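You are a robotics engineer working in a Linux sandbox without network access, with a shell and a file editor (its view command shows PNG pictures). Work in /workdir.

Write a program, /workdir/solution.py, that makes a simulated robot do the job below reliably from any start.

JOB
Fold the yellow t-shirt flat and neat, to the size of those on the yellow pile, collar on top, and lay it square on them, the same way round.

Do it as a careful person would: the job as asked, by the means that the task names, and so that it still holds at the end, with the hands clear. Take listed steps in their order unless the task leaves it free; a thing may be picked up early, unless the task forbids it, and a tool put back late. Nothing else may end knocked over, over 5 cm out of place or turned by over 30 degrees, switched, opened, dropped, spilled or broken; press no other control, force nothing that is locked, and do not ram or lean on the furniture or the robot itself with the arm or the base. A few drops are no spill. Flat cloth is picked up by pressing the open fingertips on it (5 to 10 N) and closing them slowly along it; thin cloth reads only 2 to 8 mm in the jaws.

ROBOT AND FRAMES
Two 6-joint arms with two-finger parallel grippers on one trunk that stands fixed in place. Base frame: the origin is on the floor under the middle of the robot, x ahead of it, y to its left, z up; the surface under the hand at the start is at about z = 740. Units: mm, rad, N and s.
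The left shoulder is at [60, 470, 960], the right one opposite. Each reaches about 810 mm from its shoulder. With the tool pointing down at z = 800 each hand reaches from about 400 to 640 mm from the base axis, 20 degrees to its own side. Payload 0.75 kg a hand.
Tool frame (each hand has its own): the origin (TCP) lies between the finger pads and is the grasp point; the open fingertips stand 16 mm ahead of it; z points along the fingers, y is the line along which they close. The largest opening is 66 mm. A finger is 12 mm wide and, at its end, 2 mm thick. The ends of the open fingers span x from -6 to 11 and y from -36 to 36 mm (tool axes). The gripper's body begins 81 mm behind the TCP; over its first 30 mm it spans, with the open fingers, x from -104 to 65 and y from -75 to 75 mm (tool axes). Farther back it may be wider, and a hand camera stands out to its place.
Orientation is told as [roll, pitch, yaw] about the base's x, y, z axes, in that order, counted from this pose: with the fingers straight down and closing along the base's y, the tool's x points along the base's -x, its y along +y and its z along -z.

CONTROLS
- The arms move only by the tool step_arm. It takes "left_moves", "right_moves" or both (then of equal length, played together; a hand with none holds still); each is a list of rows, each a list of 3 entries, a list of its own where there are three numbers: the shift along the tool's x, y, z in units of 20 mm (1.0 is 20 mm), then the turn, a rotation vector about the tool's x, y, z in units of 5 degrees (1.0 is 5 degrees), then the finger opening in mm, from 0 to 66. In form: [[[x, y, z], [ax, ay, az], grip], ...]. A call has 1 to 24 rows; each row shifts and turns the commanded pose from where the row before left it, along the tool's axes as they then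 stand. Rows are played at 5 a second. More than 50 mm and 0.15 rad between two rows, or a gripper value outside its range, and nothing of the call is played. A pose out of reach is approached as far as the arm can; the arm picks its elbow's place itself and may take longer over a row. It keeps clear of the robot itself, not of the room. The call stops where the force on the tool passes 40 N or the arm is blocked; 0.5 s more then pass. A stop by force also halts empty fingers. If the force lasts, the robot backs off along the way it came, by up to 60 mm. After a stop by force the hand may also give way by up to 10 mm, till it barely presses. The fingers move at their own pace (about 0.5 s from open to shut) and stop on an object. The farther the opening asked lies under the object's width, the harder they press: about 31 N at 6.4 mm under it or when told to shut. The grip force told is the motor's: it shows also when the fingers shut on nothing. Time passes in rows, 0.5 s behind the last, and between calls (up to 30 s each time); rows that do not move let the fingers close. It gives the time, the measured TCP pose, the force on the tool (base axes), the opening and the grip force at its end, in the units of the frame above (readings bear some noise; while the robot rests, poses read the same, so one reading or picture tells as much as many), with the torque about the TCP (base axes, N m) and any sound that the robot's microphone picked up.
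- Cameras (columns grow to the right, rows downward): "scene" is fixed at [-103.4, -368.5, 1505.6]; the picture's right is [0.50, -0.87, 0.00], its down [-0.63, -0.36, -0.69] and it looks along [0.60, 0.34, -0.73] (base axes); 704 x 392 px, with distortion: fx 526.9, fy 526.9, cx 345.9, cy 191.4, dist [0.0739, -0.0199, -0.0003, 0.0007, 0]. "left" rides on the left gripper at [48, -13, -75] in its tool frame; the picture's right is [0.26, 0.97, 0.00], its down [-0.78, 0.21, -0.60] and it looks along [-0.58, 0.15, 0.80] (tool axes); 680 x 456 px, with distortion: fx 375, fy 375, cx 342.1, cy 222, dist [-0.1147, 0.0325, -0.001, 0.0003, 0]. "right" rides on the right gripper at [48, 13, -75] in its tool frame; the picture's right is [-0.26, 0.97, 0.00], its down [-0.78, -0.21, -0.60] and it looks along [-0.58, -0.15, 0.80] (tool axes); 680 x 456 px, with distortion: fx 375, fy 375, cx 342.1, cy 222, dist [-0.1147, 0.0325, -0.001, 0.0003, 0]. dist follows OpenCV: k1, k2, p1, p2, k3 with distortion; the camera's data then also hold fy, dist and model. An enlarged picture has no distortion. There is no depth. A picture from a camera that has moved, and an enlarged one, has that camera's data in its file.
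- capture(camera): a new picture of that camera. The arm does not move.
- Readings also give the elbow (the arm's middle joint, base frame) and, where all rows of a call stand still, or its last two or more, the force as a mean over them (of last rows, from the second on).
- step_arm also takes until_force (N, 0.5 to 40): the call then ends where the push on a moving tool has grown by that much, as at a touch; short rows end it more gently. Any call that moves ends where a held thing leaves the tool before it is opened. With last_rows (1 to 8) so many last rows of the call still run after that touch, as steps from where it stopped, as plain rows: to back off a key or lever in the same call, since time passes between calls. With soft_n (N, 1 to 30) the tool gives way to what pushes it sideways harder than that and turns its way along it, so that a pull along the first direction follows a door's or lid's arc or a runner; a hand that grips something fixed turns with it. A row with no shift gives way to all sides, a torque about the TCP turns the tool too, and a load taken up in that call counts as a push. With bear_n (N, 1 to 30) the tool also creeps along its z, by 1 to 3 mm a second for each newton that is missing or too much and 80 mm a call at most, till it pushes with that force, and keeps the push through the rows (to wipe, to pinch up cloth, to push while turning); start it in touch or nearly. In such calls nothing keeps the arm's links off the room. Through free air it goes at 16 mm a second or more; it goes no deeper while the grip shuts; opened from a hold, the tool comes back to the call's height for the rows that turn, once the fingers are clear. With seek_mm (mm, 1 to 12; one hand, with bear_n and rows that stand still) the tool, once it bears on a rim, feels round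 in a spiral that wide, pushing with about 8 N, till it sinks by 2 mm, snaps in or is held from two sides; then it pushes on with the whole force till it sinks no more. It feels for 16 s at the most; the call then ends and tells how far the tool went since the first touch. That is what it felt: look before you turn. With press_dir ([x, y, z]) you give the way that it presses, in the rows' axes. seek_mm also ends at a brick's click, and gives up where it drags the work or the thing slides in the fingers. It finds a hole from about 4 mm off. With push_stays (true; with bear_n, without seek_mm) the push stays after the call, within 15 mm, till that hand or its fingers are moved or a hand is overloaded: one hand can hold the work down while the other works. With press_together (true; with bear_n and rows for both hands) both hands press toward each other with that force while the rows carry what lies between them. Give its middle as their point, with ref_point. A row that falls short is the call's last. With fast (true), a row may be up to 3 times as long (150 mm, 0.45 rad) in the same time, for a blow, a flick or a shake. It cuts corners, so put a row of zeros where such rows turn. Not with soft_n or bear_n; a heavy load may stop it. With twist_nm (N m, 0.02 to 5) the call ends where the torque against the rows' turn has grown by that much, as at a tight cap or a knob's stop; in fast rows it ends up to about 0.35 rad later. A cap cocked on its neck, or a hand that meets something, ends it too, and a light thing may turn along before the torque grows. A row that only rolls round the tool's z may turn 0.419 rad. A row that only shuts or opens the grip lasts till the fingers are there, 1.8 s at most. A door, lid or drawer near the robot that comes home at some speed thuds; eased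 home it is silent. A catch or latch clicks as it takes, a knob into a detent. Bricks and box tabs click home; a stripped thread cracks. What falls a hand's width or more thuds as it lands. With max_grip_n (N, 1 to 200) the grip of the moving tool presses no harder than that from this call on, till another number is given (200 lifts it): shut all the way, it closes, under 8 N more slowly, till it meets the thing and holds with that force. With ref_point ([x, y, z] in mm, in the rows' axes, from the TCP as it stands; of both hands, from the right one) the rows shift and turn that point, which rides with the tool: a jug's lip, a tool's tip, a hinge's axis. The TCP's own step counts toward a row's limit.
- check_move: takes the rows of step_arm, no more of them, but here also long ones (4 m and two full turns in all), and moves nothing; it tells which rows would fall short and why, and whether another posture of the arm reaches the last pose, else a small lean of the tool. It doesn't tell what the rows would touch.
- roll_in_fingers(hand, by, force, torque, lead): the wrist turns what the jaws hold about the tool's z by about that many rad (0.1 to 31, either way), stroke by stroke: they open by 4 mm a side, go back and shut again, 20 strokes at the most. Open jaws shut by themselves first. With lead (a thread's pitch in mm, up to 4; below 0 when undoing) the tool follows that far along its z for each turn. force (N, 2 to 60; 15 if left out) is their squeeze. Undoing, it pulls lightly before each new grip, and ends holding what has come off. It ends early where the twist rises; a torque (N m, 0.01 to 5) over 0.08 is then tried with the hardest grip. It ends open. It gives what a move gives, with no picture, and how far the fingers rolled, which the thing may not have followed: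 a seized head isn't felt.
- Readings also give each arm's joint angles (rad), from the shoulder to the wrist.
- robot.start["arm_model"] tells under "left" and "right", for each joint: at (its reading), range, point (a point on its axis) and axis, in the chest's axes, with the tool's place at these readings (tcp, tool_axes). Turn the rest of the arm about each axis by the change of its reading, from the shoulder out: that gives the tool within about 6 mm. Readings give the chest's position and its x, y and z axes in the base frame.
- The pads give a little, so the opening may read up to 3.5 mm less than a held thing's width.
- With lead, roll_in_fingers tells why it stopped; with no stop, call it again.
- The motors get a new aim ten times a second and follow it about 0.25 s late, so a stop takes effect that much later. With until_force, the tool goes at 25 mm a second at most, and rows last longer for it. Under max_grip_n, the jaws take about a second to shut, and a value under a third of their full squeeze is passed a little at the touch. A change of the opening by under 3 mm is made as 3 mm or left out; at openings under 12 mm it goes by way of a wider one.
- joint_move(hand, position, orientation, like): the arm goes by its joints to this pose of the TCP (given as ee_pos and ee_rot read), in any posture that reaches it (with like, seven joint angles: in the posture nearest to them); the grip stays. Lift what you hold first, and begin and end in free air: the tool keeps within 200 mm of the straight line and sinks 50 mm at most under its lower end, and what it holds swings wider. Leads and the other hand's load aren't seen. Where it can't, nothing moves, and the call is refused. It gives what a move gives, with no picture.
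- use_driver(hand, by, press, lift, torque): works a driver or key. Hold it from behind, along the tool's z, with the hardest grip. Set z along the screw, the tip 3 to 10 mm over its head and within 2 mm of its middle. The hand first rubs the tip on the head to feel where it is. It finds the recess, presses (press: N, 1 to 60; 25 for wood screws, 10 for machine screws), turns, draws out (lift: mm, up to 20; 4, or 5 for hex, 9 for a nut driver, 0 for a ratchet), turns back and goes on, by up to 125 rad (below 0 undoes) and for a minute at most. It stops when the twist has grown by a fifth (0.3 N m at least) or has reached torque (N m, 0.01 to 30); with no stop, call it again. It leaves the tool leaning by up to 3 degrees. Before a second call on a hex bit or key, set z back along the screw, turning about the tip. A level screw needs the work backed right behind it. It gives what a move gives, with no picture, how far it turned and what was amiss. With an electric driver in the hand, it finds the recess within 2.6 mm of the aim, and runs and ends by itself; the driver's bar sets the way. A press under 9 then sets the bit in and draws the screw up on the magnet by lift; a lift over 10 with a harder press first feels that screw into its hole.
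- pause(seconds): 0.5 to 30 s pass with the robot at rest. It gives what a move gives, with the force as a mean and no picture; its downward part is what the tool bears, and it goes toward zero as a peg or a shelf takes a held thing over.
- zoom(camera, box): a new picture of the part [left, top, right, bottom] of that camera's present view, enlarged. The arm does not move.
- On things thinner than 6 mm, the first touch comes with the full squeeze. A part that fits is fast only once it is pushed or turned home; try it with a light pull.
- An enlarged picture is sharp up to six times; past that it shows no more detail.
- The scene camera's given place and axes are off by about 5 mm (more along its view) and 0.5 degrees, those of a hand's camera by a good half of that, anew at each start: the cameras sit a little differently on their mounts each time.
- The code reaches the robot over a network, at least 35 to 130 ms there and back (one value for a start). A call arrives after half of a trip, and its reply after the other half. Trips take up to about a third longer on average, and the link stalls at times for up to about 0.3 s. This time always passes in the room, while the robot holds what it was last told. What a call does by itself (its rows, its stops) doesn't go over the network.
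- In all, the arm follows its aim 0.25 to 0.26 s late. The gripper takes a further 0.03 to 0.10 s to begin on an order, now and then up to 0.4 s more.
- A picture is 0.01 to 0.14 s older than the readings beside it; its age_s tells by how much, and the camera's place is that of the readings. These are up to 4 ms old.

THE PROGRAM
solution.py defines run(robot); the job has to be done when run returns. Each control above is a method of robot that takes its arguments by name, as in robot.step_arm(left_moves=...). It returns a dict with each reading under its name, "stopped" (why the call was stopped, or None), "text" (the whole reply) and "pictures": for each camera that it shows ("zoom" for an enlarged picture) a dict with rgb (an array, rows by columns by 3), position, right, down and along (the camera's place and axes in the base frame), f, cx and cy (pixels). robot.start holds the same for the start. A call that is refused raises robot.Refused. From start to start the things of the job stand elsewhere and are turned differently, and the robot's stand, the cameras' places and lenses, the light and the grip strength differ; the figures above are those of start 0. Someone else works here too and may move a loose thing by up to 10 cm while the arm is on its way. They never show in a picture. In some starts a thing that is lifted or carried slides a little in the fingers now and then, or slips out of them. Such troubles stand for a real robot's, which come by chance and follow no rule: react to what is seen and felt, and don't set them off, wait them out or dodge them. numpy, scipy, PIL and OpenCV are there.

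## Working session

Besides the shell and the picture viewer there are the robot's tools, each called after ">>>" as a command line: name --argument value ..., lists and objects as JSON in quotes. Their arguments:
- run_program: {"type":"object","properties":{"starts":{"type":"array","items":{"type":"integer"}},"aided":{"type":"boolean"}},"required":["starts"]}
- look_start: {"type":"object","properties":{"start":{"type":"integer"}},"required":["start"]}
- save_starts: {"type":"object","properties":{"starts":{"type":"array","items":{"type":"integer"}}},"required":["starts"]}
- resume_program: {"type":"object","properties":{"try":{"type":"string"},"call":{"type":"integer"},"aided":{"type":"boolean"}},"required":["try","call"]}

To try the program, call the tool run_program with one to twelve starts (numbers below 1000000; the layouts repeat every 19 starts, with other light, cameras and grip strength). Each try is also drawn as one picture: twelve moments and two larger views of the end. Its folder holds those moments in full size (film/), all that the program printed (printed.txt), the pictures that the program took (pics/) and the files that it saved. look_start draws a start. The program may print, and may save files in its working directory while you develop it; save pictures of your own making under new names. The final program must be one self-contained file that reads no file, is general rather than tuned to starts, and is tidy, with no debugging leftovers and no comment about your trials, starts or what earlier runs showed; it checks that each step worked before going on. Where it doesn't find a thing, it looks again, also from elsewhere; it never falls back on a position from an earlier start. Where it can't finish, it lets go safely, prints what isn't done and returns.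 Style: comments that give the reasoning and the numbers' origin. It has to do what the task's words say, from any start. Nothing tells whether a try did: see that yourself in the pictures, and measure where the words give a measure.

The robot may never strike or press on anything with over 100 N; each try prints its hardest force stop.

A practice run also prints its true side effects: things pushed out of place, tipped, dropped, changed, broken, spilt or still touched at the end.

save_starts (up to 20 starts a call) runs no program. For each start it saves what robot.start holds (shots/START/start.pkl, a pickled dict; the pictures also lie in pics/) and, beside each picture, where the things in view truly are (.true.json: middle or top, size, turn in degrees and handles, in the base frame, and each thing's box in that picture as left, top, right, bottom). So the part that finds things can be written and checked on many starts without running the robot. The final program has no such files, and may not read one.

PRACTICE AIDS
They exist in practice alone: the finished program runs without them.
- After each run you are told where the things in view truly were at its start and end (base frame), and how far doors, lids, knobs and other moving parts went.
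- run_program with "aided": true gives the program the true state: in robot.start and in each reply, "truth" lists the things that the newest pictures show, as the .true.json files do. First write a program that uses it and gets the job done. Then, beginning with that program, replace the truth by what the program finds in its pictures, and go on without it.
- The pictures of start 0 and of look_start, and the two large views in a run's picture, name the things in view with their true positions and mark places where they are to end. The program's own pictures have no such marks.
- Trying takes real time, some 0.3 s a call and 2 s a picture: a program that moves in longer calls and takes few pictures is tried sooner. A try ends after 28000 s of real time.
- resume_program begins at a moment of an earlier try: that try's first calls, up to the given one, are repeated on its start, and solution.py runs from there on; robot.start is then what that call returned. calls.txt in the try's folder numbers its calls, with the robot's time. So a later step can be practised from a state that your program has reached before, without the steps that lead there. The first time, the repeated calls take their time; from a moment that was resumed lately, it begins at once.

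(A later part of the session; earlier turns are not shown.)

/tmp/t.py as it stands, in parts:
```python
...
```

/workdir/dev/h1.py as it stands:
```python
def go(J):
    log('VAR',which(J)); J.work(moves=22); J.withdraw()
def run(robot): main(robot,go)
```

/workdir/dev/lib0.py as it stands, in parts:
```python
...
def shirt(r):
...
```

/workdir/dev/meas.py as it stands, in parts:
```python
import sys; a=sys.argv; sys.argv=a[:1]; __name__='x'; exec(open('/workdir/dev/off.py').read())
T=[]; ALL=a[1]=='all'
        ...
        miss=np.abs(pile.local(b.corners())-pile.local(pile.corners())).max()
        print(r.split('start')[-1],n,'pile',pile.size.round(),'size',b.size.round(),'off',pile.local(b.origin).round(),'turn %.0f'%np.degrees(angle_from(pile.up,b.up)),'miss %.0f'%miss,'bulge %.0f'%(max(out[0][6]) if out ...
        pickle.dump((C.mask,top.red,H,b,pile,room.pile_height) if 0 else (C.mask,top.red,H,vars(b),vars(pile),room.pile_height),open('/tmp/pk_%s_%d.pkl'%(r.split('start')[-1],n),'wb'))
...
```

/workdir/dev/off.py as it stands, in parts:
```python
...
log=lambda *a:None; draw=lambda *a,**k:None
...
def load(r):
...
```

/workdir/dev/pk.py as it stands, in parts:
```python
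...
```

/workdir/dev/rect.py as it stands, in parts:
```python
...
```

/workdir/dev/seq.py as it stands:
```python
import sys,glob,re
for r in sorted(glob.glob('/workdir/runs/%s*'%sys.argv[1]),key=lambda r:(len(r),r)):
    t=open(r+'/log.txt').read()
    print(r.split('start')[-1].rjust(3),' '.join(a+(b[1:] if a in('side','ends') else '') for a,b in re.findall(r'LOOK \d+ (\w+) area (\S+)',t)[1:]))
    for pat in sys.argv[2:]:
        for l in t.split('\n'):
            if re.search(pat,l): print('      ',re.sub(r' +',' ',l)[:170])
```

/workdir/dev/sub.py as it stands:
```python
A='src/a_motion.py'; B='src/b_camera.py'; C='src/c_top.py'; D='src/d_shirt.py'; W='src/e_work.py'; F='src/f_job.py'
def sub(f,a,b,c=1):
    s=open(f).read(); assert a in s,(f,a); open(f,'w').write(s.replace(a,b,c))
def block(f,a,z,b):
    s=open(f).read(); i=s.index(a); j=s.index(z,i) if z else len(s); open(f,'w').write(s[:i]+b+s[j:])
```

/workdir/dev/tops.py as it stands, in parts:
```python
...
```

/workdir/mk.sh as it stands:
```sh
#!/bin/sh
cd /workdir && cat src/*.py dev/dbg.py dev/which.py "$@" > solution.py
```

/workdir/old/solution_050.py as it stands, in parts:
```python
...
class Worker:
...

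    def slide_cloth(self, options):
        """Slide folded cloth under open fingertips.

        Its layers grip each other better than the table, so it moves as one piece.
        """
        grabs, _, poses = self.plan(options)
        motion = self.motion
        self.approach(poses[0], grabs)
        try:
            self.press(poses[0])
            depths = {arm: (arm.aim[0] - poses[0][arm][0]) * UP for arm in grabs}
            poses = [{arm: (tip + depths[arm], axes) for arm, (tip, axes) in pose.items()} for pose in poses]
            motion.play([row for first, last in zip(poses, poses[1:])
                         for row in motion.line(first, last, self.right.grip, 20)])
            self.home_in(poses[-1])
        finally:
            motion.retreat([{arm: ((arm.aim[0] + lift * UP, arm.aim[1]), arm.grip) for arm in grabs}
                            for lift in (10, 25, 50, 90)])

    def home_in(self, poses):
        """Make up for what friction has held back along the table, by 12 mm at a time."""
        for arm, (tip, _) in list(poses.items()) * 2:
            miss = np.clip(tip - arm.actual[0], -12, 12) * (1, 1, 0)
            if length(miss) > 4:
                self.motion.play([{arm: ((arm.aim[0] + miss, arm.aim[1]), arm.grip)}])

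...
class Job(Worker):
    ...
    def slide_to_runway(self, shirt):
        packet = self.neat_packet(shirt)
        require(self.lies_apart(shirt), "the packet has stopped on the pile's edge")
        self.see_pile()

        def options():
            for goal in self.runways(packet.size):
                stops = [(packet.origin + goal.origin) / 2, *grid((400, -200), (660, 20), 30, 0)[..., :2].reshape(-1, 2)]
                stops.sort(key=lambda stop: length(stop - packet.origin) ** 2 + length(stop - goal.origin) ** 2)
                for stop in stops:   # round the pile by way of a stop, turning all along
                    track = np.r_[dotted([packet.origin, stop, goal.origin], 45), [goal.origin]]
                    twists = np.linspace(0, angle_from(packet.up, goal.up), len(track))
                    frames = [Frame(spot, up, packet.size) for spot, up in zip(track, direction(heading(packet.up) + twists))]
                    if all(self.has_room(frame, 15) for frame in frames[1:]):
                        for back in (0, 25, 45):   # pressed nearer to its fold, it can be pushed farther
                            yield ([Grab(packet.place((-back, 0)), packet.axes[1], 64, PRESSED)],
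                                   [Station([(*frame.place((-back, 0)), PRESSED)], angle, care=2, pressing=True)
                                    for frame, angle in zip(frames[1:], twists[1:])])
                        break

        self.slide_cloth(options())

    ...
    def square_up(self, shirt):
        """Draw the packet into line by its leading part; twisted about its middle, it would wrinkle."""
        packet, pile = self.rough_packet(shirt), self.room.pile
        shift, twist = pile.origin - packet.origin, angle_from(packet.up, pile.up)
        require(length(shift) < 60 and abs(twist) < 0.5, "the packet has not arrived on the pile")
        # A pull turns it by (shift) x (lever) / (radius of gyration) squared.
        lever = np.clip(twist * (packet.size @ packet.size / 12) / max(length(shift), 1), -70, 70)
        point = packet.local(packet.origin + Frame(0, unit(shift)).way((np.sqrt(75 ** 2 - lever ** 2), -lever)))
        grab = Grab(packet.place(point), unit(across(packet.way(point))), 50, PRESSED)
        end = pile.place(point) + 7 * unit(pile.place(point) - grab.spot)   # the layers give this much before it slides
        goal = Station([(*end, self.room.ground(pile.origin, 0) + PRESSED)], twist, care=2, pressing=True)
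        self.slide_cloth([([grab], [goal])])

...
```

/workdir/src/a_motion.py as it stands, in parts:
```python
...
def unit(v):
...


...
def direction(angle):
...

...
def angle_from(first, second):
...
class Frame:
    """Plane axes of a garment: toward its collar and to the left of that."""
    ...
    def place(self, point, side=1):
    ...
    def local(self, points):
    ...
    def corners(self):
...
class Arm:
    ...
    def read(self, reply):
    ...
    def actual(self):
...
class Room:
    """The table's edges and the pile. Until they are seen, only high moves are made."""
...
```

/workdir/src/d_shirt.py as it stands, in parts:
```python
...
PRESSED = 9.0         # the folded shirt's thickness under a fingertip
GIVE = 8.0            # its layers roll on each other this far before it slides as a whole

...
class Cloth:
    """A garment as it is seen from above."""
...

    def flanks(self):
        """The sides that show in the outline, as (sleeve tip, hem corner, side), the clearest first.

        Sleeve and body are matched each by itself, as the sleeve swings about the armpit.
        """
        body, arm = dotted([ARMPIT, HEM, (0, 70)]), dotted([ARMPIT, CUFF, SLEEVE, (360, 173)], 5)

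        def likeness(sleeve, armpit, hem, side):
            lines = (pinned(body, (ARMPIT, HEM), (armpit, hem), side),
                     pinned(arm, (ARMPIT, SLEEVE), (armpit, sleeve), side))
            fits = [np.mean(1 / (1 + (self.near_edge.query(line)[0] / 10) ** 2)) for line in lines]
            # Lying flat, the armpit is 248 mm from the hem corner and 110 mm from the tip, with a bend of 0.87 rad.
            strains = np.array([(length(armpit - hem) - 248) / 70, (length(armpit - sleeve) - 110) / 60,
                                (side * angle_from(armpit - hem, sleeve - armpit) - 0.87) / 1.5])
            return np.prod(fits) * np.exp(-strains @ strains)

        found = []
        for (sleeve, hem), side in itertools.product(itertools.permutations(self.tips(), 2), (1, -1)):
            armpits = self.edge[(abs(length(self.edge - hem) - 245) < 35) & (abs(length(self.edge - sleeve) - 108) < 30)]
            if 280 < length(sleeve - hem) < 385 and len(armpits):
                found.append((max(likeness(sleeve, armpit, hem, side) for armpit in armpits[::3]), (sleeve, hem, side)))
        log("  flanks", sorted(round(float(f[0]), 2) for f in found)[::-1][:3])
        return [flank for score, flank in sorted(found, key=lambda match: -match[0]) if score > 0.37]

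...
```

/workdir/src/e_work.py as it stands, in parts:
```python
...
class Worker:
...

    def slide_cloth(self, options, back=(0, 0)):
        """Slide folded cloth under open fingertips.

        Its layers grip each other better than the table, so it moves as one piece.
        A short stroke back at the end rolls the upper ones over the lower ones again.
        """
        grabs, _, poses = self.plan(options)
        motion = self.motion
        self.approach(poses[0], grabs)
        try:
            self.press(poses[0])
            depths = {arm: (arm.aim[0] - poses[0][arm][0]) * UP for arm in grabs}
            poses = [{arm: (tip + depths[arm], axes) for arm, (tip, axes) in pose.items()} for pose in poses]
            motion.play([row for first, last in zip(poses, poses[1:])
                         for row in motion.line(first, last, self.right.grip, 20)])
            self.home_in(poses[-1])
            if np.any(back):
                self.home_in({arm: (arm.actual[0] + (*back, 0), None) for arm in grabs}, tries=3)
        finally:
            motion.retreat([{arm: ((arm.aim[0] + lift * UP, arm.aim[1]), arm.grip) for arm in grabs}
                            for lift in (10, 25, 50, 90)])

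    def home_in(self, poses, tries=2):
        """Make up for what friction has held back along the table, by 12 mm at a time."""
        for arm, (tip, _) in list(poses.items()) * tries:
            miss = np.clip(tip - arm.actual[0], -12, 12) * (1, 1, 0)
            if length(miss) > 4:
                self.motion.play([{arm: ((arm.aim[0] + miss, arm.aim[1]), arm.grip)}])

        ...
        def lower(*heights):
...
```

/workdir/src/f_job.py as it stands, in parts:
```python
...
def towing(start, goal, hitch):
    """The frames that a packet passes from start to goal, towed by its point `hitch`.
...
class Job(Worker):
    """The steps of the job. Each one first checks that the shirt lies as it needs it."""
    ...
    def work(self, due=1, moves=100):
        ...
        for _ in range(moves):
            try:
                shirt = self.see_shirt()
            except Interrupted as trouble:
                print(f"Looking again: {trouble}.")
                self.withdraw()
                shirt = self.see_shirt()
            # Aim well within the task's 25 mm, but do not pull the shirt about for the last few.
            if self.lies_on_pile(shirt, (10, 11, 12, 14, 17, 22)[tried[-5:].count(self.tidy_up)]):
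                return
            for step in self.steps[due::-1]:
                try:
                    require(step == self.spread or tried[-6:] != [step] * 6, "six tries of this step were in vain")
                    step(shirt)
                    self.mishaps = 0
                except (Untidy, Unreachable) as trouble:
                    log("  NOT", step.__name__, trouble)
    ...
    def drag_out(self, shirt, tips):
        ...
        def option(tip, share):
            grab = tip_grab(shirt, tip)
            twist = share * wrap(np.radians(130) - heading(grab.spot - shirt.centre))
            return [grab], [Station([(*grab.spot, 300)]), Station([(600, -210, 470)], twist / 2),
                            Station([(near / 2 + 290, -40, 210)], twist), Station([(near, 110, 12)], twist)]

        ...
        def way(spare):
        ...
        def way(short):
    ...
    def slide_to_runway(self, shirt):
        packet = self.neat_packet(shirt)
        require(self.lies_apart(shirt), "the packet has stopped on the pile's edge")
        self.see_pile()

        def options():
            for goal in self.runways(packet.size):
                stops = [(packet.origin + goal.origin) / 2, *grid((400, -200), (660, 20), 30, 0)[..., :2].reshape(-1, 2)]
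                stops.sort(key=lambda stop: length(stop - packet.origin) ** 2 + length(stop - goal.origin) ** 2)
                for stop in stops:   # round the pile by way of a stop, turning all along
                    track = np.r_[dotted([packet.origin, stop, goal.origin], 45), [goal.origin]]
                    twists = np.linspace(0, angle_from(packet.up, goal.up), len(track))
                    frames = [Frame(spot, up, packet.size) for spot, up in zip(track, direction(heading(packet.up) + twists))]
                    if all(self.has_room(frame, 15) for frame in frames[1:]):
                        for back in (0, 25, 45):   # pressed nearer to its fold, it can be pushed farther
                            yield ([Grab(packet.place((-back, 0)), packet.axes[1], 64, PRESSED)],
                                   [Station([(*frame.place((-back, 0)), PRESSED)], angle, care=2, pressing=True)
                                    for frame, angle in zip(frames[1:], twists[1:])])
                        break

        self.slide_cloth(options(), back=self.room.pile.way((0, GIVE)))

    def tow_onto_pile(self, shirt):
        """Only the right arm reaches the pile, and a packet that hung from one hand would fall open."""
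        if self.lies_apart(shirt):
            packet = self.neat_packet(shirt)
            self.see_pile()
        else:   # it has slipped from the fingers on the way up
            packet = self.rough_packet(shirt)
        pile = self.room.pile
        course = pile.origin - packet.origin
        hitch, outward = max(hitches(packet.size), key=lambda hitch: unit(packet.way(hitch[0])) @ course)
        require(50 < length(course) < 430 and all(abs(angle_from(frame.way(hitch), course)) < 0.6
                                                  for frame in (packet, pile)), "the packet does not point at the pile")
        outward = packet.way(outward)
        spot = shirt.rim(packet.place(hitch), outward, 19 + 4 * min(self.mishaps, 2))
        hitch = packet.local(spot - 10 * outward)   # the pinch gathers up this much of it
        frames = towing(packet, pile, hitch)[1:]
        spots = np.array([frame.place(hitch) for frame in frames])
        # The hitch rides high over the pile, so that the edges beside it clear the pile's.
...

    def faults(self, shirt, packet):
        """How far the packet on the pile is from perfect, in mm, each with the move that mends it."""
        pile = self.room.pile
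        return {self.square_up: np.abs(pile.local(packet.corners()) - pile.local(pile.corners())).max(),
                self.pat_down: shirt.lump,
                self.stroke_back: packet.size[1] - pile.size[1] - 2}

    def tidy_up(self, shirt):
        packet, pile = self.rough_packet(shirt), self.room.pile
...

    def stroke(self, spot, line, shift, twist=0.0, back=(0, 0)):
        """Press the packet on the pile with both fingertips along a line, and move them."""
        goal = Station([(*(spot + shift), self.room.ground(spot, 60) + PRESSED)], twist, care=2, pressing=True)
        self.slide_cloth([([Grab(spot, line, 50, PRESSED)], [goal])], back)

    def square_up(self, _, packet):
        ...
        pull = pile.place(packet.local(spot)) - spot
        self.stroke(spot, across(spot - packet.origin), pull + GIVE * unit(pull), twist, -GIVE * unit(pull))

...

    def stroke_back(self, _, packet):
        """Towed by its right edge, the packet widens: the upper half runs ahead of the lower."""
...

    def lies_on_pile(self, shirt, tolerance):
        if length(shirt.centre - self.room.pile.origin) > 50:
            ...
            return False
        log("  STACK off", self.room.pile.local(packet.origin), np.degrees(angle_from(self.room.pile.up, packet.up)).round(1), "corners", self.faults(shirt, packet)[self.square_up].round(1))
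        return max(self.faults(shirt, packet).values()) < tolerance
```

```bash
cd /workdir && cat > dev/tows.py <<'E'
import sys,re; a=sys.argv[1:]; __name__='x'; exec(open('/workdir/dev/off.py').read())
f=lambda s:np.float64(s.replace(',',' ').split()); R=[]
for r in sum([sorted(glob.glob('/workdir/runs/%s*/log.txt'%x)) for x in a],[]):
    segs=open(r).read().split('LOOK ')[1:]
    for s,nx in zip(segs,segs[1:]):
        if nx.split()[1]!='towed': continue
        P=re.findall(r'PILE \[(.*?)\] (\S+)',s); A=re.findall(r'RECT the packet \[(.*?)\] (\S+) \[(.*?)\]',s); B=re.findall(r'RECT the packet \[(.*?)\] (\S+) \[(.*?)\]',nx); M=re.findall(r"MOVE.*array\(\[(.*?)\]",s)
        if not(P and A and B): continue
        fr=lambda m:Frame(f(m[0]),direction(np.radians(float(m[1])))); p,a_,b=fr(P[-1]),fr(A[0]),fr(B[0]); h=a_.local(f(M[-1]))
        R.append((h[0]>-30,round(np.degrees(angle_from(p.up,a_.up))),r[14:-8],'start',p.local(a_.origin).round(),'-> off',p.local(b.origin).round(),'turn %.0f'%np.degrees(angle_from(p.up,b.up)),'dsize',(f(B[0][2])-f(A[0][2])).round()))
for x in sorted(R,key=lambda x:x[:3]): print(*x)
E
python3 dev/tows.py 047 048 049
```

```text
False -5 049_start599 start [241. 205.] -> off [-1. -3.] turn -2 dsize [-2. 11.]
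False -4 048_start242 start [254. 197.] -> off [-10.  -3.] turn 4 dsize [ 3. 14.]
False -2 048_start221 start [254. 203.] -> off [-7. -9.] turn -2 dsize [ 6. 16.]
False -2 049_start560 start [258. 189.] -> off [-5. -3.] turn -0 dsize [-9. 10.]
False -1 047_start9 start [252. 225.] -> off [-17.   3.] turn 6 dsize [-3.  3.]
False -1 049_start467 start [246. 221.] -> off [-8. -0.] turn 4 dsize [6. 4.]
False 0 047_start10 start [260. 210.] -> off [-18.   5.] turn 7 dsize [-0. 11.]
False 0 047_start11 start [254. 213.] -> off [-17.  -8.] turn 1 dsize [-6.  5.]
False 0 047_start16 start [257. 230.] -> off [-13.  -4.] turn 2 dsize [-4. 11.]
False 0 047_start2 start [262. 206.] -> off [-6. -6.] turn -0 dsize [-2. 16.]
False 0 048_start171 start [258. 196.] -> off [-20.   2.] turn 9 dsize [-2. 16.]
False 0 048_start194 start [257. 206.] -> off [-14.  -3.] turn 2 dsize [2. 6.]
False 0 049_start483 start [264. 203.] -> off [-7.  5.] turn 4 dsize [-7.  8.]
False 2 047_start8 start [258. 212.] -> off [-9.  0.] turn 4 dsize [-2.  9.]
False 23 047_start15 start [161. 271.] -> off [ -8. -10.] turn -3 dsize [-1.  1.]
False 23 048_start148 start [188. 252.] -> off [-10.  -5.] turn 1 dsize [-1. 13.]
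False 24 049_start550 start [169. 263.] -> off [-8. -3.] turn -3 dsize [-7.  6.]
False 25 049_start436 start [166. 267.] -> off [-3. -6.] turn -5 dsize [-7.  8.]
True -4 047_start5 start [-198.  222.] -> off [-7. -6.] turn 8 dsize [ 3. 14.]
True -2 048_start108 start [-186.  223.] -> off [-5. -5.] turn 4 dsize [-0. 20.]
True -2 048_start62 start [-178.  228.] -> off [ -5. -14.] turn 2 dsize [1. 9.]
True -1 048_start41 start [-179.  216.] -> off [ -4. -13.] turn 1 dsize [-1. 16.]
True 0 047_start7 start [-214.  225.] -> off [ 3. -6.] turn -3 dsize [-2. 16.]
True 0 048_start131 start [-174.  231.] -> off [ 3. -6.] turn 90 dsize [-15.  22.]
True 0 049_start416 start [-187.  221.] -> off [-4.  1.] turn 2 dsize [-3.  7.]
True 0 049_start442 start [-177.  219.] -> off [-2. -7.] turn 0 dsize [2. 5.]
True 0 049_start530 start [-181.  229.] -> off [ -7. -11.] turn 6 dsize [-2.  7.]
True 1 049_start381 start [-188.  225.] -> off [-10. -10.] turn 7 dsize [ 5. 14.]
True 2 048_start82 start [-172.  221.] -> off [ 4. -8.] turn -4 dsize [-4. 10.]
True 3 049_start577 start [-179.  226.] -> off [-8. -8.] turn 7 dsize [-4. 11.]
```

```bash
cd /workdir && python3 - <<'E'
exec(open('dev/sub.py').read())
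sub(W,'def slide_cloth(self, options, back=(0, 0)):','def slide_cloth(self, options):')
sub(W,'''        A short stroke back at the end rolls the upper ones over the lower ones again.
''','')
sub(W,'''            if np.any(back):
                self.home_in({arm: (arm.actual[0] + (*back, 0), None) for arm in grabs}, tries=3)
''','')
sub(W,'def home_in(self, poses, tries=2):','def home_in(self, poses):')
sub(W,'* tries:','* 2:')
sub(F,'self.slide_cloth(options(), back=self.room.pile.way((0, GIVE)))','self.slide_cloth(options())')
sub(F,', twist=0.0, back=(0, 0)):',', twist=0.0):')
sub(F,'[goal])], back)','[goal])])')
sub(F,', twist, -GIVE * unit(pull))',', twist)')
sub(D,'GIVE = 8.0','GIVE = 7.0')
block(F,'    def faults(','    def tidy_up','''    def faults(self, shirt, packet):
        """The faults of the packet on the pile, as shares of what is allowed, each with the move that mends it."""
        pile = self.room.pile
        return {self.square_up: np.abs(pile.local(packet.corners()) - pile.local(pile.corners())).max() / 25,
                self.pat_down: shirt.lump / 20,
                self.stroke_back: abs(shirt.ledge(packet)) / 18}

''')
block(F,'    def stroke_back(','    def lies_on_pile','''    def stroke_back(self, shirt, packet):
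        """Stroke the upper half back over the lower."""
        ledge = shirt.ledge(packet)
        self.stroke(packet.place((40, 45 * np.sign(ledge))), packet.up, packet.way((0, 0.7 * ledge)))

''')
sub(F,'self.faults(shirt, packet)[self.square_up].round(1))','(25*self.faults(shirt, packet)[self.square_up]).round(1), "ledge", shirt.ledge(packet))')
sub(F,'(10, 11, 12, 14, 17, 22)[','(0.52, 0.56, 0.62, 0.7, 0.8, 0.92)[')
sub(D,'''    def flanks(self):''','''    def ledge(self, packet):
        """How far a packet's lower half lies bare on the left, or else on the right (below zero)."""
        along, aside = packet.local(self.points).T
        upper = self.heights > np.median(self.heights) - 6   # each half is about 12 mm thick
        rows = [abs(along - middle) < 5 for middle in range(-10, 71, 10)]
        left, right = (np.median([out[row].max(initial=0) - out[row & upper].max(initial=0) for row in rows])
                       for out in (aside, -aside))
        return left - right

    def flanks(self):''')
sub(F,'''        frames = towing(packet, pile, hitch)[1:]
''','''        # Stretched by the pull and lagging in the bend, it would end 7 mm too far back and 2 degrees askew.
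        frames = towing(packet, Frame(pile.place((7, 0)), pile.way(direction(-0.035))), hitch)[1:]
''')
s=open('dev/rect.py').read().replace("''.join(' c%d'%f(c)[0] for c in re.findall(r'STACK.*corners (\\S+)',seg))","''.join(' c%d L%d'%(f(c[0])[0],f(c[1])[0]) for c in re.findall(r'STACK.*corners (\\S+) ledge (\\S+)',seg))"); open('dev/rect.py','w').write(s)
E
cat > /tmp/q.py <<'E'
import sys; __name__='x'; exec(open('/workdir/dev/off.py').read())
for f in sorted(glob.glob('/tmp/pk_*')):
    m,red,H,b,pile,h=pickle.load(open(f,'rb')); C=Cloth(m,red,H); J=Job.__new__(Job); J.room=Room(pile=Frame(**pile),pile_height=h); o=[]
    J.slide_cloth=lambda x:o.append((x[0][0][0].spot.round(),np.round(x[0][1][0].tips)))
    try: J.tidy_up(C)
    except Untidy as e: o.append(e)
    if '_2' in f: print(f[8:-4],J.lies_on_pile(C,0.52),o)
E
python3 /tmp/q.py; python3 /tmp/t.py | tail -3; ./mk.sh dev/h1.py
```

```text
1001_266 False [(array([ 463., -355.]), array([[ 463., -348.,   52.]]))]
1001_290 False [(array([ 470., -339.]), array([[ 470., -332.,   52.]]))]
1004_260 False [(array([ 324., -427.]), array([[ 323., -420.,   51.]]))]
1004_284 False [(array([ 331., -426.]), array([[ 331., -419.,   51.]]))]
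1005_263 False [(array([ 470., -369.]), array([[ 495., -362.,   49.]]))]
1005_285 False [(array([ 495., -368.]), array([[ 513., -366.,   49.]]))]
1006_283 False [(array([ 437., -336.]), array([[ 447., -312.,   53.]]))]
1008_266 False [(array([ 468., -301.]), array([[ 471., -295.,   45.]]))]
1009_250 False [(array([ 434., -324.]), array([[ 419., -309.,   51.]]))]
1009_274 True [(array([ 424., -439.]), array([[ 433., -448.,   51.]]))]
1010_243 False [(array([ 447., -380.]), array([[ 473., -376.,   51.]]))]
1010_266 True [(array([ 450., -379.]), array([[ 466., -375.,   51.]]))]
1011_268 False [(array([ 373., -459.]), array([[ 405., -480.,   48.]]))]
1011_291 False [(array([ 395., -538.]), array([[ 393., -556.,   48.]]))]
Traceback (most recent call last):
  File "/tmp/t.py", line 1, in <module>
    exec(open('/workdir/dev/plans.py').read())
    ~~~~^^^^^^^^^^^^^^^^^^^^^^^^^^^^^^^^^^^^^^
  File "<string>", line 1, in <module>
  File "<string>", line 33, in <module>
IndexError: list index out of range
```

>>> run_program --starts '[1012,1013,1014,1015,1016,1017,1018,1019,1020,1021,1022,1026]' --aided true

```text
start 1012: the program ran to its end; ended at 404 s after 311 calls; force stops 0; side effects: none; picture: runs/053_start1012/film.png
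truly, at the start (base frame, mm): yellow t-shirt middle [458.0, -106.0, 762.0], its own corners (two of the hem, then the upper outer ends) [[420.0, -146.0, 743.0], [460.0, -99.0, 742.0], [512.0, -151.0, 741.0], [375.0, -15.0, 742.0]], the middle of its top edge [488.0, -56.0, 742.0], 22% lying open; folded yellow t-shirt middle [522.0, -367.0, 771.0], turned -103.0 degrees; folded yellow t-shirt middle [518.0, -378.0, 750.0], turned -106.0 degrees
truly, at the end (base frame, mm): yellow t-shirt middle [511.0, -367.0, 795.0], its own corners (two of the hem, then the upper outer ends) [[609.0, -371.0, 792.0], [573.0, -457.0, 788.0], [535.0, -342.0, 803.0], [488.0, -378.0, 786.0]], the middle of its top edge [610.0, -379.0, 795.0], 25% lying open; folded yellow t-shirt middle [523.0, -369.0, 771.0], turned -103.0 degrees

start 1013: the program ran to its end; ended at 347 s after 268 calls; force stops 0; side effects: none; picture: runs/053_start1013/film.png
truly, at the start (base frame, mm): yellow t-shirt middle [345.0, -165.0, 762.0], its own corners (two of the hem, then the upper outer ends) [[308.0, -206.0, 743.0], [346.0, -158.0, 742.0], [400.0, -208.0, 741.0], [258.0, -77.0, 742.0]], the middle of its top edge [372.0, -114.0, 742.0], 22% lying open; folded yellow t-shirt middle [487.0, -441.0, 771.0], turned -118.0 degrees; folded yellow t-shirt middle [480.0, -443.0, 750.0], turned -120.0 degrees
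truly, at the end (base frame, mm): yellow t-shirt middle [470.0, -431.0, 795.0], its own corners (two of the hem, then the upper outer ends) [[579.0, -419.0, 792.0], [536.0, -511.0, 789.0], [479.0, -436.0, 786.0], [437.0, -402.0, 790.0]], the middle of its top edge [573.0, -477.0, 784.0], 28% lying open; folded yellow t-shirt middle [487.0, -442.0, 771.0], turned -117.0 degrees; folded yellow t-shirt middle [480.0, -443.0, 750.0], turned -120.0 degrees
truly, parts that move: fourth bench drawer slides from 0 (shut) to 360 (open) mm: 0 at the start, 0 to 0 on the way, 0 at the end

start 1014: the program ran to its end; ended at 349 s after 265 calls; force stops 0; side effects: none; picture: runs/053_start1014/film.png
truly, at the start (base frame, mm): yellow t-shirt middle [384.0, -96.0, 762.0], its own corners (two of the hem, then the upper outer ends) [[337.0, -125.0, 743.0], [387.0, -90.0, 742.0], [424.0, -154.0, 741.0], [327.0, 13.0, 742.0]], the middle of its top edge [425.0, -56.0, 742.0], 22% lying open; folded yellow t-shirt middle [462.0, -498.0, 771.0], turned -109.0 degrees; folded yellow t-shirt middle [457.0, -504.0, 750.0], turned -112.0 degrees
truly, at the end (base frame, mm): yellow t-shirt middle [451.0, -492.0, 794.0], its own corners (two of the hem, then the upper outer ends) [[549.0, -468.0, 791.0], [531.0, -557.0, 789.0], [496.0, -482.0, 788.0], [440.0, -493.0, 786.0]], the middle of its top edge [558.0, -530.0, 783.0], 28% lying open; folded yellow t-shirt middle [462.0, -499.0, 771.0], turned -109.0 degrees; folded yellow t-shirt middle [457.0, -504.0, 750.0], turned -112.0 degrees
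truly, parts that move: fourth bench drawer slides from 0 (shut) to 360 (open) mm: 0 at the start, 0 to 0 on the way, 0 at the end

start 1015: the program ran to its end; ended at 393 s after 293 calls; force stops 0; side effects: none; picture: runs/053_start1015/film.png
truly, at the start (base frame, mm): yellow t-shirt middle [367.0, -153.0, 762.0], its own corners (two of the hem, then the upper outer ends) [[312.0, -158.0, 743.0], [373.0, -149.0, 742.0], [377.0, -223.0, 741.0], [365.0, -30.0, 742.0]], the middle of its top edge [422.0, -136.0, 742.0], 22% lying open; folded yellow t-shirt middle [360.0, -464.0, 771.0], turned -116.0 degrees
truly, at the end (base frame, mm): yellow t-shirt middle [355.0, -458.0, 793.0], its own corners (two of the hem, then the upper outer ends) [[457.0, -474.0, 791.0], [441.0, -518.0, 791.0], [406.0, -420.0, 800.0], [361.0, -452.0, 788.0]], the middle of its top edge [439.0, -512.0, 790.0], 27% lying open; folded yellow t-shirt middle [360.0, -464.0, 771.0], turned -116.0 degrees; folded yellow t-shirt middle [353.0, -466.0, 750.0], turned -119.0 degrees; carton leaflet middle [739.0, 500.0, 1001.0], turned -90.0 degrees
truly, parts that move: fourth bench drawer slides from 0 (shut) to 360 (open) mm: 0 at the start, 0 to 0 on the way, 0 at the end

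start 1016: the program ran to its end; ended at 390 s after 289 calls; force stops 0; side effects: none; picture: runs/053_start1016/film.png
truly, at the start (base frame, mm): yellow t-shirt middle [301.0, -127.0, 762.0], its own corners (two of the hem, then the upper outer ends) [[256.0, -160.0, 743.0], [304.0, -120.0, 742.0], [345.0, -181.0, 741.0], [234.0, -23.0, 742.0]], the middle of its top edge [339.0, -83.0, 742.0], 22% lying open; folded yellow t-shirt middle [369.0, -387.0, 771.0], turned -79.0 degrees; folded yellow t-shirt middle [371.0, -389.0, 750.0], turned -81.0 degrees
truly, at the end (base frame, mm): yellow t-shirt middle [359.0, -390.0, 795.0], its own corners (two of the hem, then the upper outer ends) [[452.0, -324.0, 786.0], [458.0, -388.0, 788.0], [374.0, -364.0, 800.0], [339.0, -397.0, 792.0]], the middle of its top edge [459.0, -359.0, 790.0], 27% lying open; folded yellow t-shirt middle [369.0, -387.0, 771.0], turned -79.0 degrees; folded yellow t-shirt middle [371.0, -389.0, 750.0], turned -81.0 degrees
truly, parts that move: fourth bench drawer slides from 0 (shut) to 360 (open) mm: 0 at the start, 0 to 0 on the way, 0 at the end

start 1017: the program ran to its end; ended at 684 s after 419 calls; force stops 1, the hardest at 40 N; side effects: none; picture: runs/053_start1017/film.png
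truly, at the start (base frame, mm): yellow t-shirt middle [323.0, -136.0, 762.0], its own corners (two of the hem, then the upper outer ends) [[267.0, -139.0, 743.0], [329.0, -132.0, 742.0], [330.0, -206.0, 741.0], [325.0, -13.0, 742.0]], the middle of its top edge [378.0, -121.0, 742.0], 22% lying open; folded yellow t-shirt middle [334.0, -489.0, 771.0], turned -85.0 degrees; folded yellow t-shirt middle [336.0, -495.0, 750.0], turned -88.0 degrees
truly, at the end (base frame, mm): yellow t-shirt middle [465.0, -44.0, 756.0], its own corners (two of the hem, then the upper outer ends) [[672.0, -178.0, 746.0], [505.0, -153.0, 757.0], [317.0, 82.0, 741.0], [535.0, -155.0, 741.0]], the middle of its top edge [440.0, 45.0, 744.0], 38% lying open; carton leaflet middle [689.0, 550.0, 1001.0], turned -90.0 degrees
truly, parts that move: fourth bench drawer slides from 0 (shut) to 360 (open) mm: 0 at the start, 0 to 0 on the way, 0 at the end
Going back: the first side's fold is not straight and flat.
Looking again: stopped in row 5 (left hand): the force on the tool passed its limit at 40 N (the readings are from after the stop); the commanded pose is now the measured one.
Going back: the first side's fold is not straight and flat.
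GiveUp('the shirt does not lie neatly folded on the pile')

start 1018: the program ran to its end; ended at 360 s after 281 calls; force stops 0; side effects: none; picture: runs/053_start1018/film.png
truly, at the start (base frame, mm): yellow t-shirt middle [335.0, -106.0, 762.0], its own corners (two of the hem, then the upper outer ends) [[298.0, -147.0, 743.0], [336.0, -99.0, 742.0], [390.0, -149.0, 741.0], [248.0, -18.0, 741.0]], the middle of its top edge [362.0, -55.0, 742.0], 21% lying open; folded yellow t-shirt middle [341.0, -536.0, 771.0], turned -81.0 degrees; folded yellow t-shirt middle [343.0, -539.0, 750.0], turned -84.0 degrees
truly, at the end (base frame, mm): yellow t-shirt middle [334.0, -536.0, 794.0], its own corners (two of the hem, then the upper outer ends) [[430.0, -504.0, 790.0], [456.0, -558.0, 787.0], [341.0, -476.0, 799.0], [328.0, -535.0, 789.0]], the middle of its top edge [439.0, -548.0, 797.0], 27% lying open; carton leaflet middle [739.0, 500.0, 1001.0], turned -90.0 degrees
truly, parts that move: fourth bench drawer slides from 0 (shut) to 360 (open) mm: 0 at the start, 0 to 0 on the way, 0 at the end

start 1019: the program ran to its end; ended at 358 s after 278 calls; force stops 0; side effects: none; picture: runs/053_start1019/film.png
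truly, at the start (base frame, mm): yellow t-shirt middle [363.0, -113.0, 762.0], its own corners (two of the hem, then the upper outer ends) [[310.0, -129.0, 743.0], [368.0, -108.0, 742.0], [387.0, -179.0, 741.0], [336.0, 7.0, 742.0]], the middle of its top edge [414.0, -85.0, 742.0], 22% lying open; folded yellow t-shirt middle [346.0, -441.0, 771.0], turned -59.0 degrees; folded yellow t-shirt middle [348.0, -452.0, 750.0], turned -62.0 degrees
truly, at the end (base frame, mm): yellow t-shirt middle [335.0, -443.0, 794.0], its own corners (two of the hem, then the upper outer ends) [[398.0, -363.0, 794.0], [432.0, -412.0, 788.0], [348.0, -384.0, 806.0], [367.0, -464.0, 790.0]], the middle of its top edge [429.0, -392.0, 789.0], 27% lying open; folded yellow t-shirt middle [346.0, -441.0, 771.0], turned -59.0 degrees; carton leaflet middle [689.0, 550.0, 1001.0], turned -90.0 degrees; folded yellow t-shirt middle [348.0, -452.0, 750.0], turned -62.0 degrees
truly, parts that move: fourth bench drawer slides from 0 (shut) to 360 (open) mm: 0 at the start, 0 to 0 on the way, 0 at the end

start 1020: the program ran to its end; ended at 349 s after 261 calls; force stops 0; side effects: none; picture: runs/053_start1020/film.png
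truly, at the start (base frame, mm): yellow t-shirt middle [472.0, -122.0, 762.0], its own corners (two of the hem, then the upper outer ends) [[429.0, -156.0, 743.0], [475.0, -115.0, 742.0], [519.0, -174.0, 741.0], [402.0, -21.0, 742.0]], the middle of its top edge [508.0, -77.0, 742.0], 22% lying open
truly, at the end (base frame, mm): yellow t-shirt middle [516.0, -412.0, 796.0], its own corners (two of the hem, then the upper outer ends) [[634.0, -384.0, 791.0], [615.0, -450.0, 789.0], [548.0, -374.0, 801.0], [478.0, -437.0, 802.0]], the middle of its top edge [619.0, -414.0, 790.0], 25% lying open; folded yellow t-shirt middle [530.0, -413.0, 771.0], turned -101.0 degrees
truly, parts that move: fourth bench drawer slides from 0 (shut) to 360 (open) mm: 0 at the start, 0 to 0 on the way, 0 at the end

start 1021: the program ran to its end; ended at 676 s after 502 calls; force stops 0; side effects: none; picture: runs/053_start1021/film.png
truly, at the start (base frame, mm): yellow t-shirt middle [439.0, -24.0, 762.0], its own corners (two of the hem, then the upper outer ends) [[384.0, -33.0, 743.0], [444.0, -20.0, 742.0], [453.0, -93.0, 741.0], [429.0, 98.0, 742.0]], the middle of its top edge [493.0, -3.0, 742.0], 22% lying open; folded yellow t-shirt middle [413.0, -460.0, 771.0], turned -84.0 degrees; folded yellow t-shirt middle [415.0, -465.0, 750.0], turned -86.0 degrees
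truly, at the end (base frame, mm): yellow t-shirt middle [509.0, 2.0, 754.0], its own corners (two of the hem, then the upper outer ends) [[617.0, 36.0, 749.0], [597.0, -25.0, 746.0], [560.0, 40.0, 763.0], [507.0, -20.0, 750.0]], the middle of its top edge [618.0, 13.0, 759.0], 26% lying open; folded yellow t-shirt middle [413.0, -461.0, 771.0], turned -84.0 degrees; folded yellow t-shirt middle [415.0, -465.0, 750.0], turned -86.0 degrees
truly, parts that move: fourth bench drawer slides from 0 (shut) to 360 (open) mm: 0 at the start, 0 to 0 on the way, 0 at the end
GiveUp('the shirt does not lie neatly folded on the pile')

start 1022: the program ran to its end; ended at 393 s after 294 calls; force stops 0; side effects: none; picture: runs/053_start1022/film.png
truly, at the start (base frame, mm): yellow t-shirt middle [464.0, -120.0, 762.0], its own corners (two of the hem, then the upper outer ends) [[413.0, -142.0, 743.0], [469.0, -115.0, 742.0], [495.0, -183.0, 741.0], [425.0, -4.0, 742.0]], the middle of its top edge [511.0, -87.0, 742.0], 22% lying open; folded yellow t-shirt middle [484.0, -454.0, 771.0], turned -99.0 degrees; folded yellow t-shirt middle [481.0, -468.0, 750.0], turned -102.0 degrees
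truly, at the end (base frame, mm): yellow t-shirt middle [477.0, -448.0, 794.0], its own corners (two of the hem, then the upper outer ends) [[578.0, -426.0, 791.0], [571.0, -482.0, 788.0], [518.0, -399.0, 798.0], [484.0, -468.0, 789.0]], the middle of its top edge [574.0, -472.0, 794.0], 25% lying open; folded yellow t-shirt middle [484.0, -454.0, 771.0], turned -99.0 degrees; folded yellow t-shirt middle [481.0, -468.0, 750.0], turned -102.0 degrees
truly, parts that move: fourth bench drawer slides from 0 (shut) to 360 (open) mm: 0 at the start, 0 to 0 on the way, 0 at the end

start 1026: the program ran to its end; ended at 679 s after 470 calls; force stops 0; side effects: none; picture: runs/053_start1026/film.png
truly, at the start (base frame, mm): yellow t-shirt middle [341.0, -113.0, 762.0], its own corners (two of the hem, then the upper outer ends) [[285.0, -116.0, 743.0], [347.0, -109.0, 742.0], [348.0, -183.0, 741.0], [342.0, 10.0, 742.0]], the middle of its top edge [396.0, -98.0, 742.0], 22% lying open; folded yellow t-shirt middle [367.0, -454.0, 771.0], turned -87.0 degrees
truly, at the end (base frame, mm): yellow t-shirt middle [359.0, -465.0, 792.0], its own corners (two of the hem, then the upper outer ends) [[462.0, -341.0, 773.0], [443.0, -428.0, 787.0], [419.0, -455.0, 793.0], [337.0, -486.0, 790.0]], the middle of its top edge [458.0, -501.0, 790.0], 30% lying open; folded yellow t-shirt middle [367.0, -455.0, 771.0], turned -87.0 degrees; folded yellow t-shirt middle [367.0, -461.0, 750.0], turned -90.0 degrees; carton leaflet middle [689.0, 550.0, 1001.0], turned -90.0 degrees
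truly, parts that move: fourth bench drawer slides from 0 (shut) to 360 (open) mm: 0 at the start, 0 to 0 on the way, 0 at the end
Going back: the first side's fold is not straight and flat.
GiveUp('the shirt does not lie neatly folded on the pile')
```

```bash
cd /workdir; python3 dev/seq.py 053 | cut -c1-300; python3 dev/rect.py 053 | sed 's/str.*| hal/hal/; s/p-1[0-9]*,/p/g' | cut -c1-330; python3 dev/pk.py 053 last 260 6
```

```text
1012 drag ends.59 side.94 side.95 first strip turned half slid towed pat pat
1013 drag ends.61 side.95 first strip turned half slid towed squared
1014 drag ends.60 side.95 first strip turned half slid towed pat
1015 drag ends.57 side.01 first strip turned half slid towed pat pat
1016 drag ends.61 side.95 first strip turned half slid towed pat squared
1017 drag ends.60 side.95 side.95 first side.83 side.87 side.89 drag ends.55 ends.71 drag ends.48 endsX ends.71 side.80 side.89 first drag ends.57 ends.74
1018 drag ends.57 side.97 first strip turned half slid towed pat
1019 drag ends.59 side.98 first strip turned half slid towed pat
1020 drag ends.59 side.01 first strip turned half slid towed squared
1021 drag ends.60 side.95 first strip turned half slid towed squared back back squared squared squared drag ends.53 side.96 first strip turned
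1022 drag ends.62 side.97 first strip turned half slid towed squared squared
1026 drag ends.59 side.96 side.94 side.97 first drag ends.70 ends.71 drag ends.52 side.00 side.95 first strip turned half slid towed squared back
1012 hal 220x186 b4 l13 p2 | sli 218x180 b3 l14 p-7 | tow 219x185 b4 l16 p1 c9 L0 | pat 218x190 b6 l12 p2 c10 L0 | pat 214x194 b4 l9 p0 c11 L0
1013 hal 228x195 b5 l16 p-13 | sli 226x196 b3 l12 p-14 | tow 225x208 b4 l15 p-21 c23 L0 | squ 225x204 b4 l9 p-22 c13 L4
1014 hal 226x191 b5 l16 p-10 | sli 223x193 b4 l13 p-14 | tow 228x206 b6 l18 p-20 c12 L1 | pat 229x207 b6 l7 p-20 c13 L0
1015 hal 219x185 b3 l12 p-15 | sli 219x185 b2 l10 p-17 | tow 215x194 b3 l11 p-20 c8 L0 | pat 216x196 b2 l11 p-20 c7 L0 | pat 216x198 b2 l9 p-18 c7 L0
1016 hal 224x186 b3 l20 p-8 | sli 221x183 b4 l16 p-8 | tow 218x197 b4 l17 p-15 c11 L0 | pat 218x197 b5 l6 p-12 c15 L0 | squ 216x198 b4 l8 p-17 c10 L0
1017 
1018 hal 221x181 b3 l20 p-14 | sli 219x183 b2 l14 p-19 | tow 223x195 b4 l16 p-22 c12 L0 | pat 222x196 b3 l10 p-20 c13 L0
1019 hal 227x180 b2 l14 p-6 | sli 226x178 b3 l13 p-10 | tow 223x192 b3 l13 p-11 c7 L0 | pat 221x189 b3 l7 p-9 c4 L0
1020 hal 222x182 b8 l12 p6 | sli 223x182 b4 l10 p-2 | tow 218x192 b5 l10 p-4 c17 L5 | squ 216x193 b7 l10 p-2 c12 L-4
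1021 hal 221x191 b8 l8 p-11 | sli 221x190 b4 l8 p-19 | tow 221x198 b3 l9 p-23 c23 L0 | squ 216x200 b3 l8 p-23 c12 L-16 | bac 215x204 b3 l14 p-33 | bac 218x206 b6 l19 p-48 | squ 223x203 b10 l16 p-41 | squ 222x202 b9 l15 p-36 | squ 220x210 b7 l14 p-26 c34 L-28 | str 443x176 b6 l9 | tur 447x177 b9 l10
1022 hal 222x178 b3 l11 p-14 | sli 219x179 b2 l10 p-20 | tow 218x202 b8 l7 p-22 c29 L-1 | squ 212x200 b5 l8 p-16 c14 L0 | squ 214x197 b5 l9 p-16 c9 L-5
1026 hal 218x179 b2 l15 p-8 | sli 212x191 b2 l11 p-11 | tow 217x219 b7 l12 p-19 | squ 212x232 b8 l15 p-23 | bac 210x224 b6 l26 p-42
```

View /workdir/pics/a.jpg

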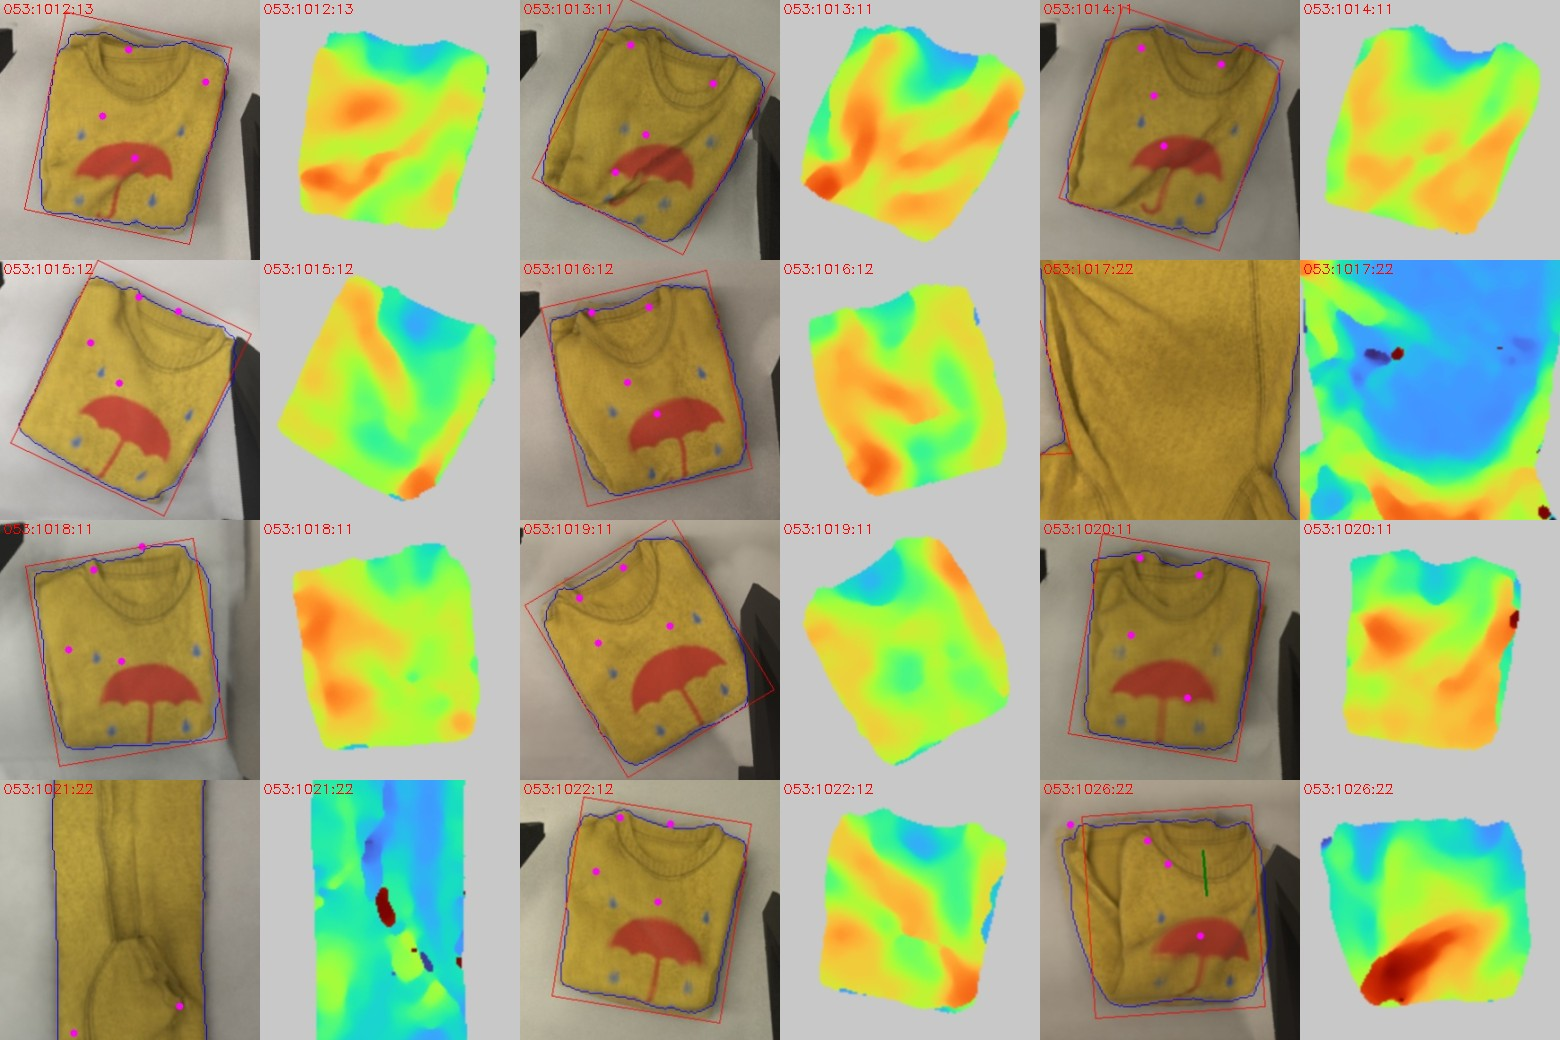

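```bash
cd /workdir && grep "^TRUTH half" runs/053_start1018/log.txt | cut -c1-420; cat > dev/col.py <<'E'
import sys,re,ast; a=sys.argv[1:]; __name__='x'; exec(open('/workdir/dev/off.py').read())
f=lambda s:np.float64(s.replace(',',' ').split()); S={}
for r in sum([sorted(glob.glob('/workdir/runs/%s*/log.txt'%x)) for x in a],[]):
    o=[]
    for s in open(r).read().split('LOOK ')[1:]:
        B=re.findall(r'RECT the \w+ \[(.*?)\] (\S+) \[(.*?)\]',s); T=re.findall(r'TRUTH \w+ (\{.*)',s)
        if B and T:
            t=ast.literal_eval(T[0]); k=[x for x in t if 'top' in x][0]; b=Frame(np.array(t['centre'][:2]),direction(np.radians(float(B[0][1])))); v=b.local(np.array(t[k][:2]))[1]
            o.append('%s %d'%(s.split()[1][:3],v)); S.setdefault(s.split()[1],[]).append(v)
    if a[-1] in r: print(r[23:-8],*o)
for k,v in S.items(): print(k,len(v),np.percentile(v,[0,10,50,90,100]).round())
E
python3 dev/col.py 048 049 053; python3 dev/tops.py 053_start1017 'top*' 8 200; cp pics/a.jpg /tmp/a1.jpg; python3 dev/tops.py 053_start1026 'top*' 8 200; python3 -c "
import cv2,numpy as np; cv2.imwrite('pics/a.jpg',np.vstack([cv2.imread('/tmp/a1.jpg'),cv2.imread('pics/a.jpg')]))"
```

```text
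TRUTH half {'centre': [510.0, 8.0, 755.0], 'corners': [[608.0, 92.0, 749.0], [419.0, 84.0, 769.0], [414.0, -72.0, 770.0], [616.0, -82.0, 742.0]], 'top_z': 790.0, 'own_corners': [[606.0, 23.0, 749.0], [620.0, -34.0, 745.0], [521.0, 66.0, 765.0], [502.0, 7.0, 751.0]], 'lies_open': 0.25, 'neck': [619.0, -14.0, 752.0]}
22
22Traceback (most recent call last):
  File "/workdir/dev/col.py", line 8, in <module>
    t=ast.literal_eval(T[0]); k=[x for x in t if 'top' in x][0]; b=Frame(np.array(t['centre'][:2]),direction(np.radians(float(B[0][1])))); v=b.local(np.array(t[k][:2]))[1]
                                                                                                                                                              ~~~~^^^^
TypeError: 'float' object is not subscriptable
```

View /workdir/pics/a.jpg

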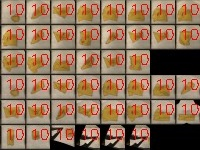

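```bash
cd /workdir && sed -i "s/k=\[x for x in t if 'top' in x\]\[0\]/k='neck'/" dev/col.py; python3 dev/col.py 048 049 053; python3 dev/tops.py 053_start1017 'top*' 8 1600; cp pics/a.jpg /tmp/a1.jpg; python3 dev/tops.py 053_start1026 'top*' 8 1600; python3 -c "
import cv2,numpy as np; cv2.imwrite('pics/a.jpg',np.vstack([cv2.imread('/tmp/a1.jpg'),cv2.imread('pics/a.jpg')]))"
```

```text
1012 str -2 tur -4 hal 11 sli 14 tow 6 pat 5 pat 5
1013 str -3 tur -4 hal 2 sli 0 tow -1 squ 1
1014 str 4 tur 6 hal 1 sli 1 tow -4 pat -5
1015 str 21 tur 20 hal -7 sli -5 tow -11 pat -12 pat -11
1016 str -4 tur -6 hal 6 sli 5 tow 2 pat 4 squ 4
1017
1018 str 21 tur 19 hal -18 sli -19 tow -27 pat -24
1019 str -5 tur -1 hal 7 sli 5 tow 0 pat 0
1020 str -1 tur -6 hal 20 sli 20 tow 9 squ 10
1021 str 8 tur 4 hal -10 sli -8 tow -16 squ -23 bac -28 bac -42 squ -41 squ -37 squ -26 str -3 tur -3
1022 str 13 tur 12 hal -14 sli -13 tow -23 squ -12 squ -6
1026 str -14 tur -10 hal 3 sli 2 tow 0 squ -12 bac -30
strip 34 [-15. -10.   0.  12.  21.]
turned 33 [-16.  -9.   1.  11.  20.]
half 32 [-18.  -8.   2.  13.  22.]
slid 32 [-19.  -8.   2.  14.  21.]
towedX 3 [-7. -6.  0.  2.  3.]
towed 32 [-114.  -16.   -5.    8.   10.]
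squared 27 [-41. -25.  -2.  11.  16.]
squaredX 1 [-1. -1. -1. -1. -1.]
pat 8 [-25. -16.  -3.   5.   6.]
back 3 [-42. -40. -31. -29. -29.]
22
22
```

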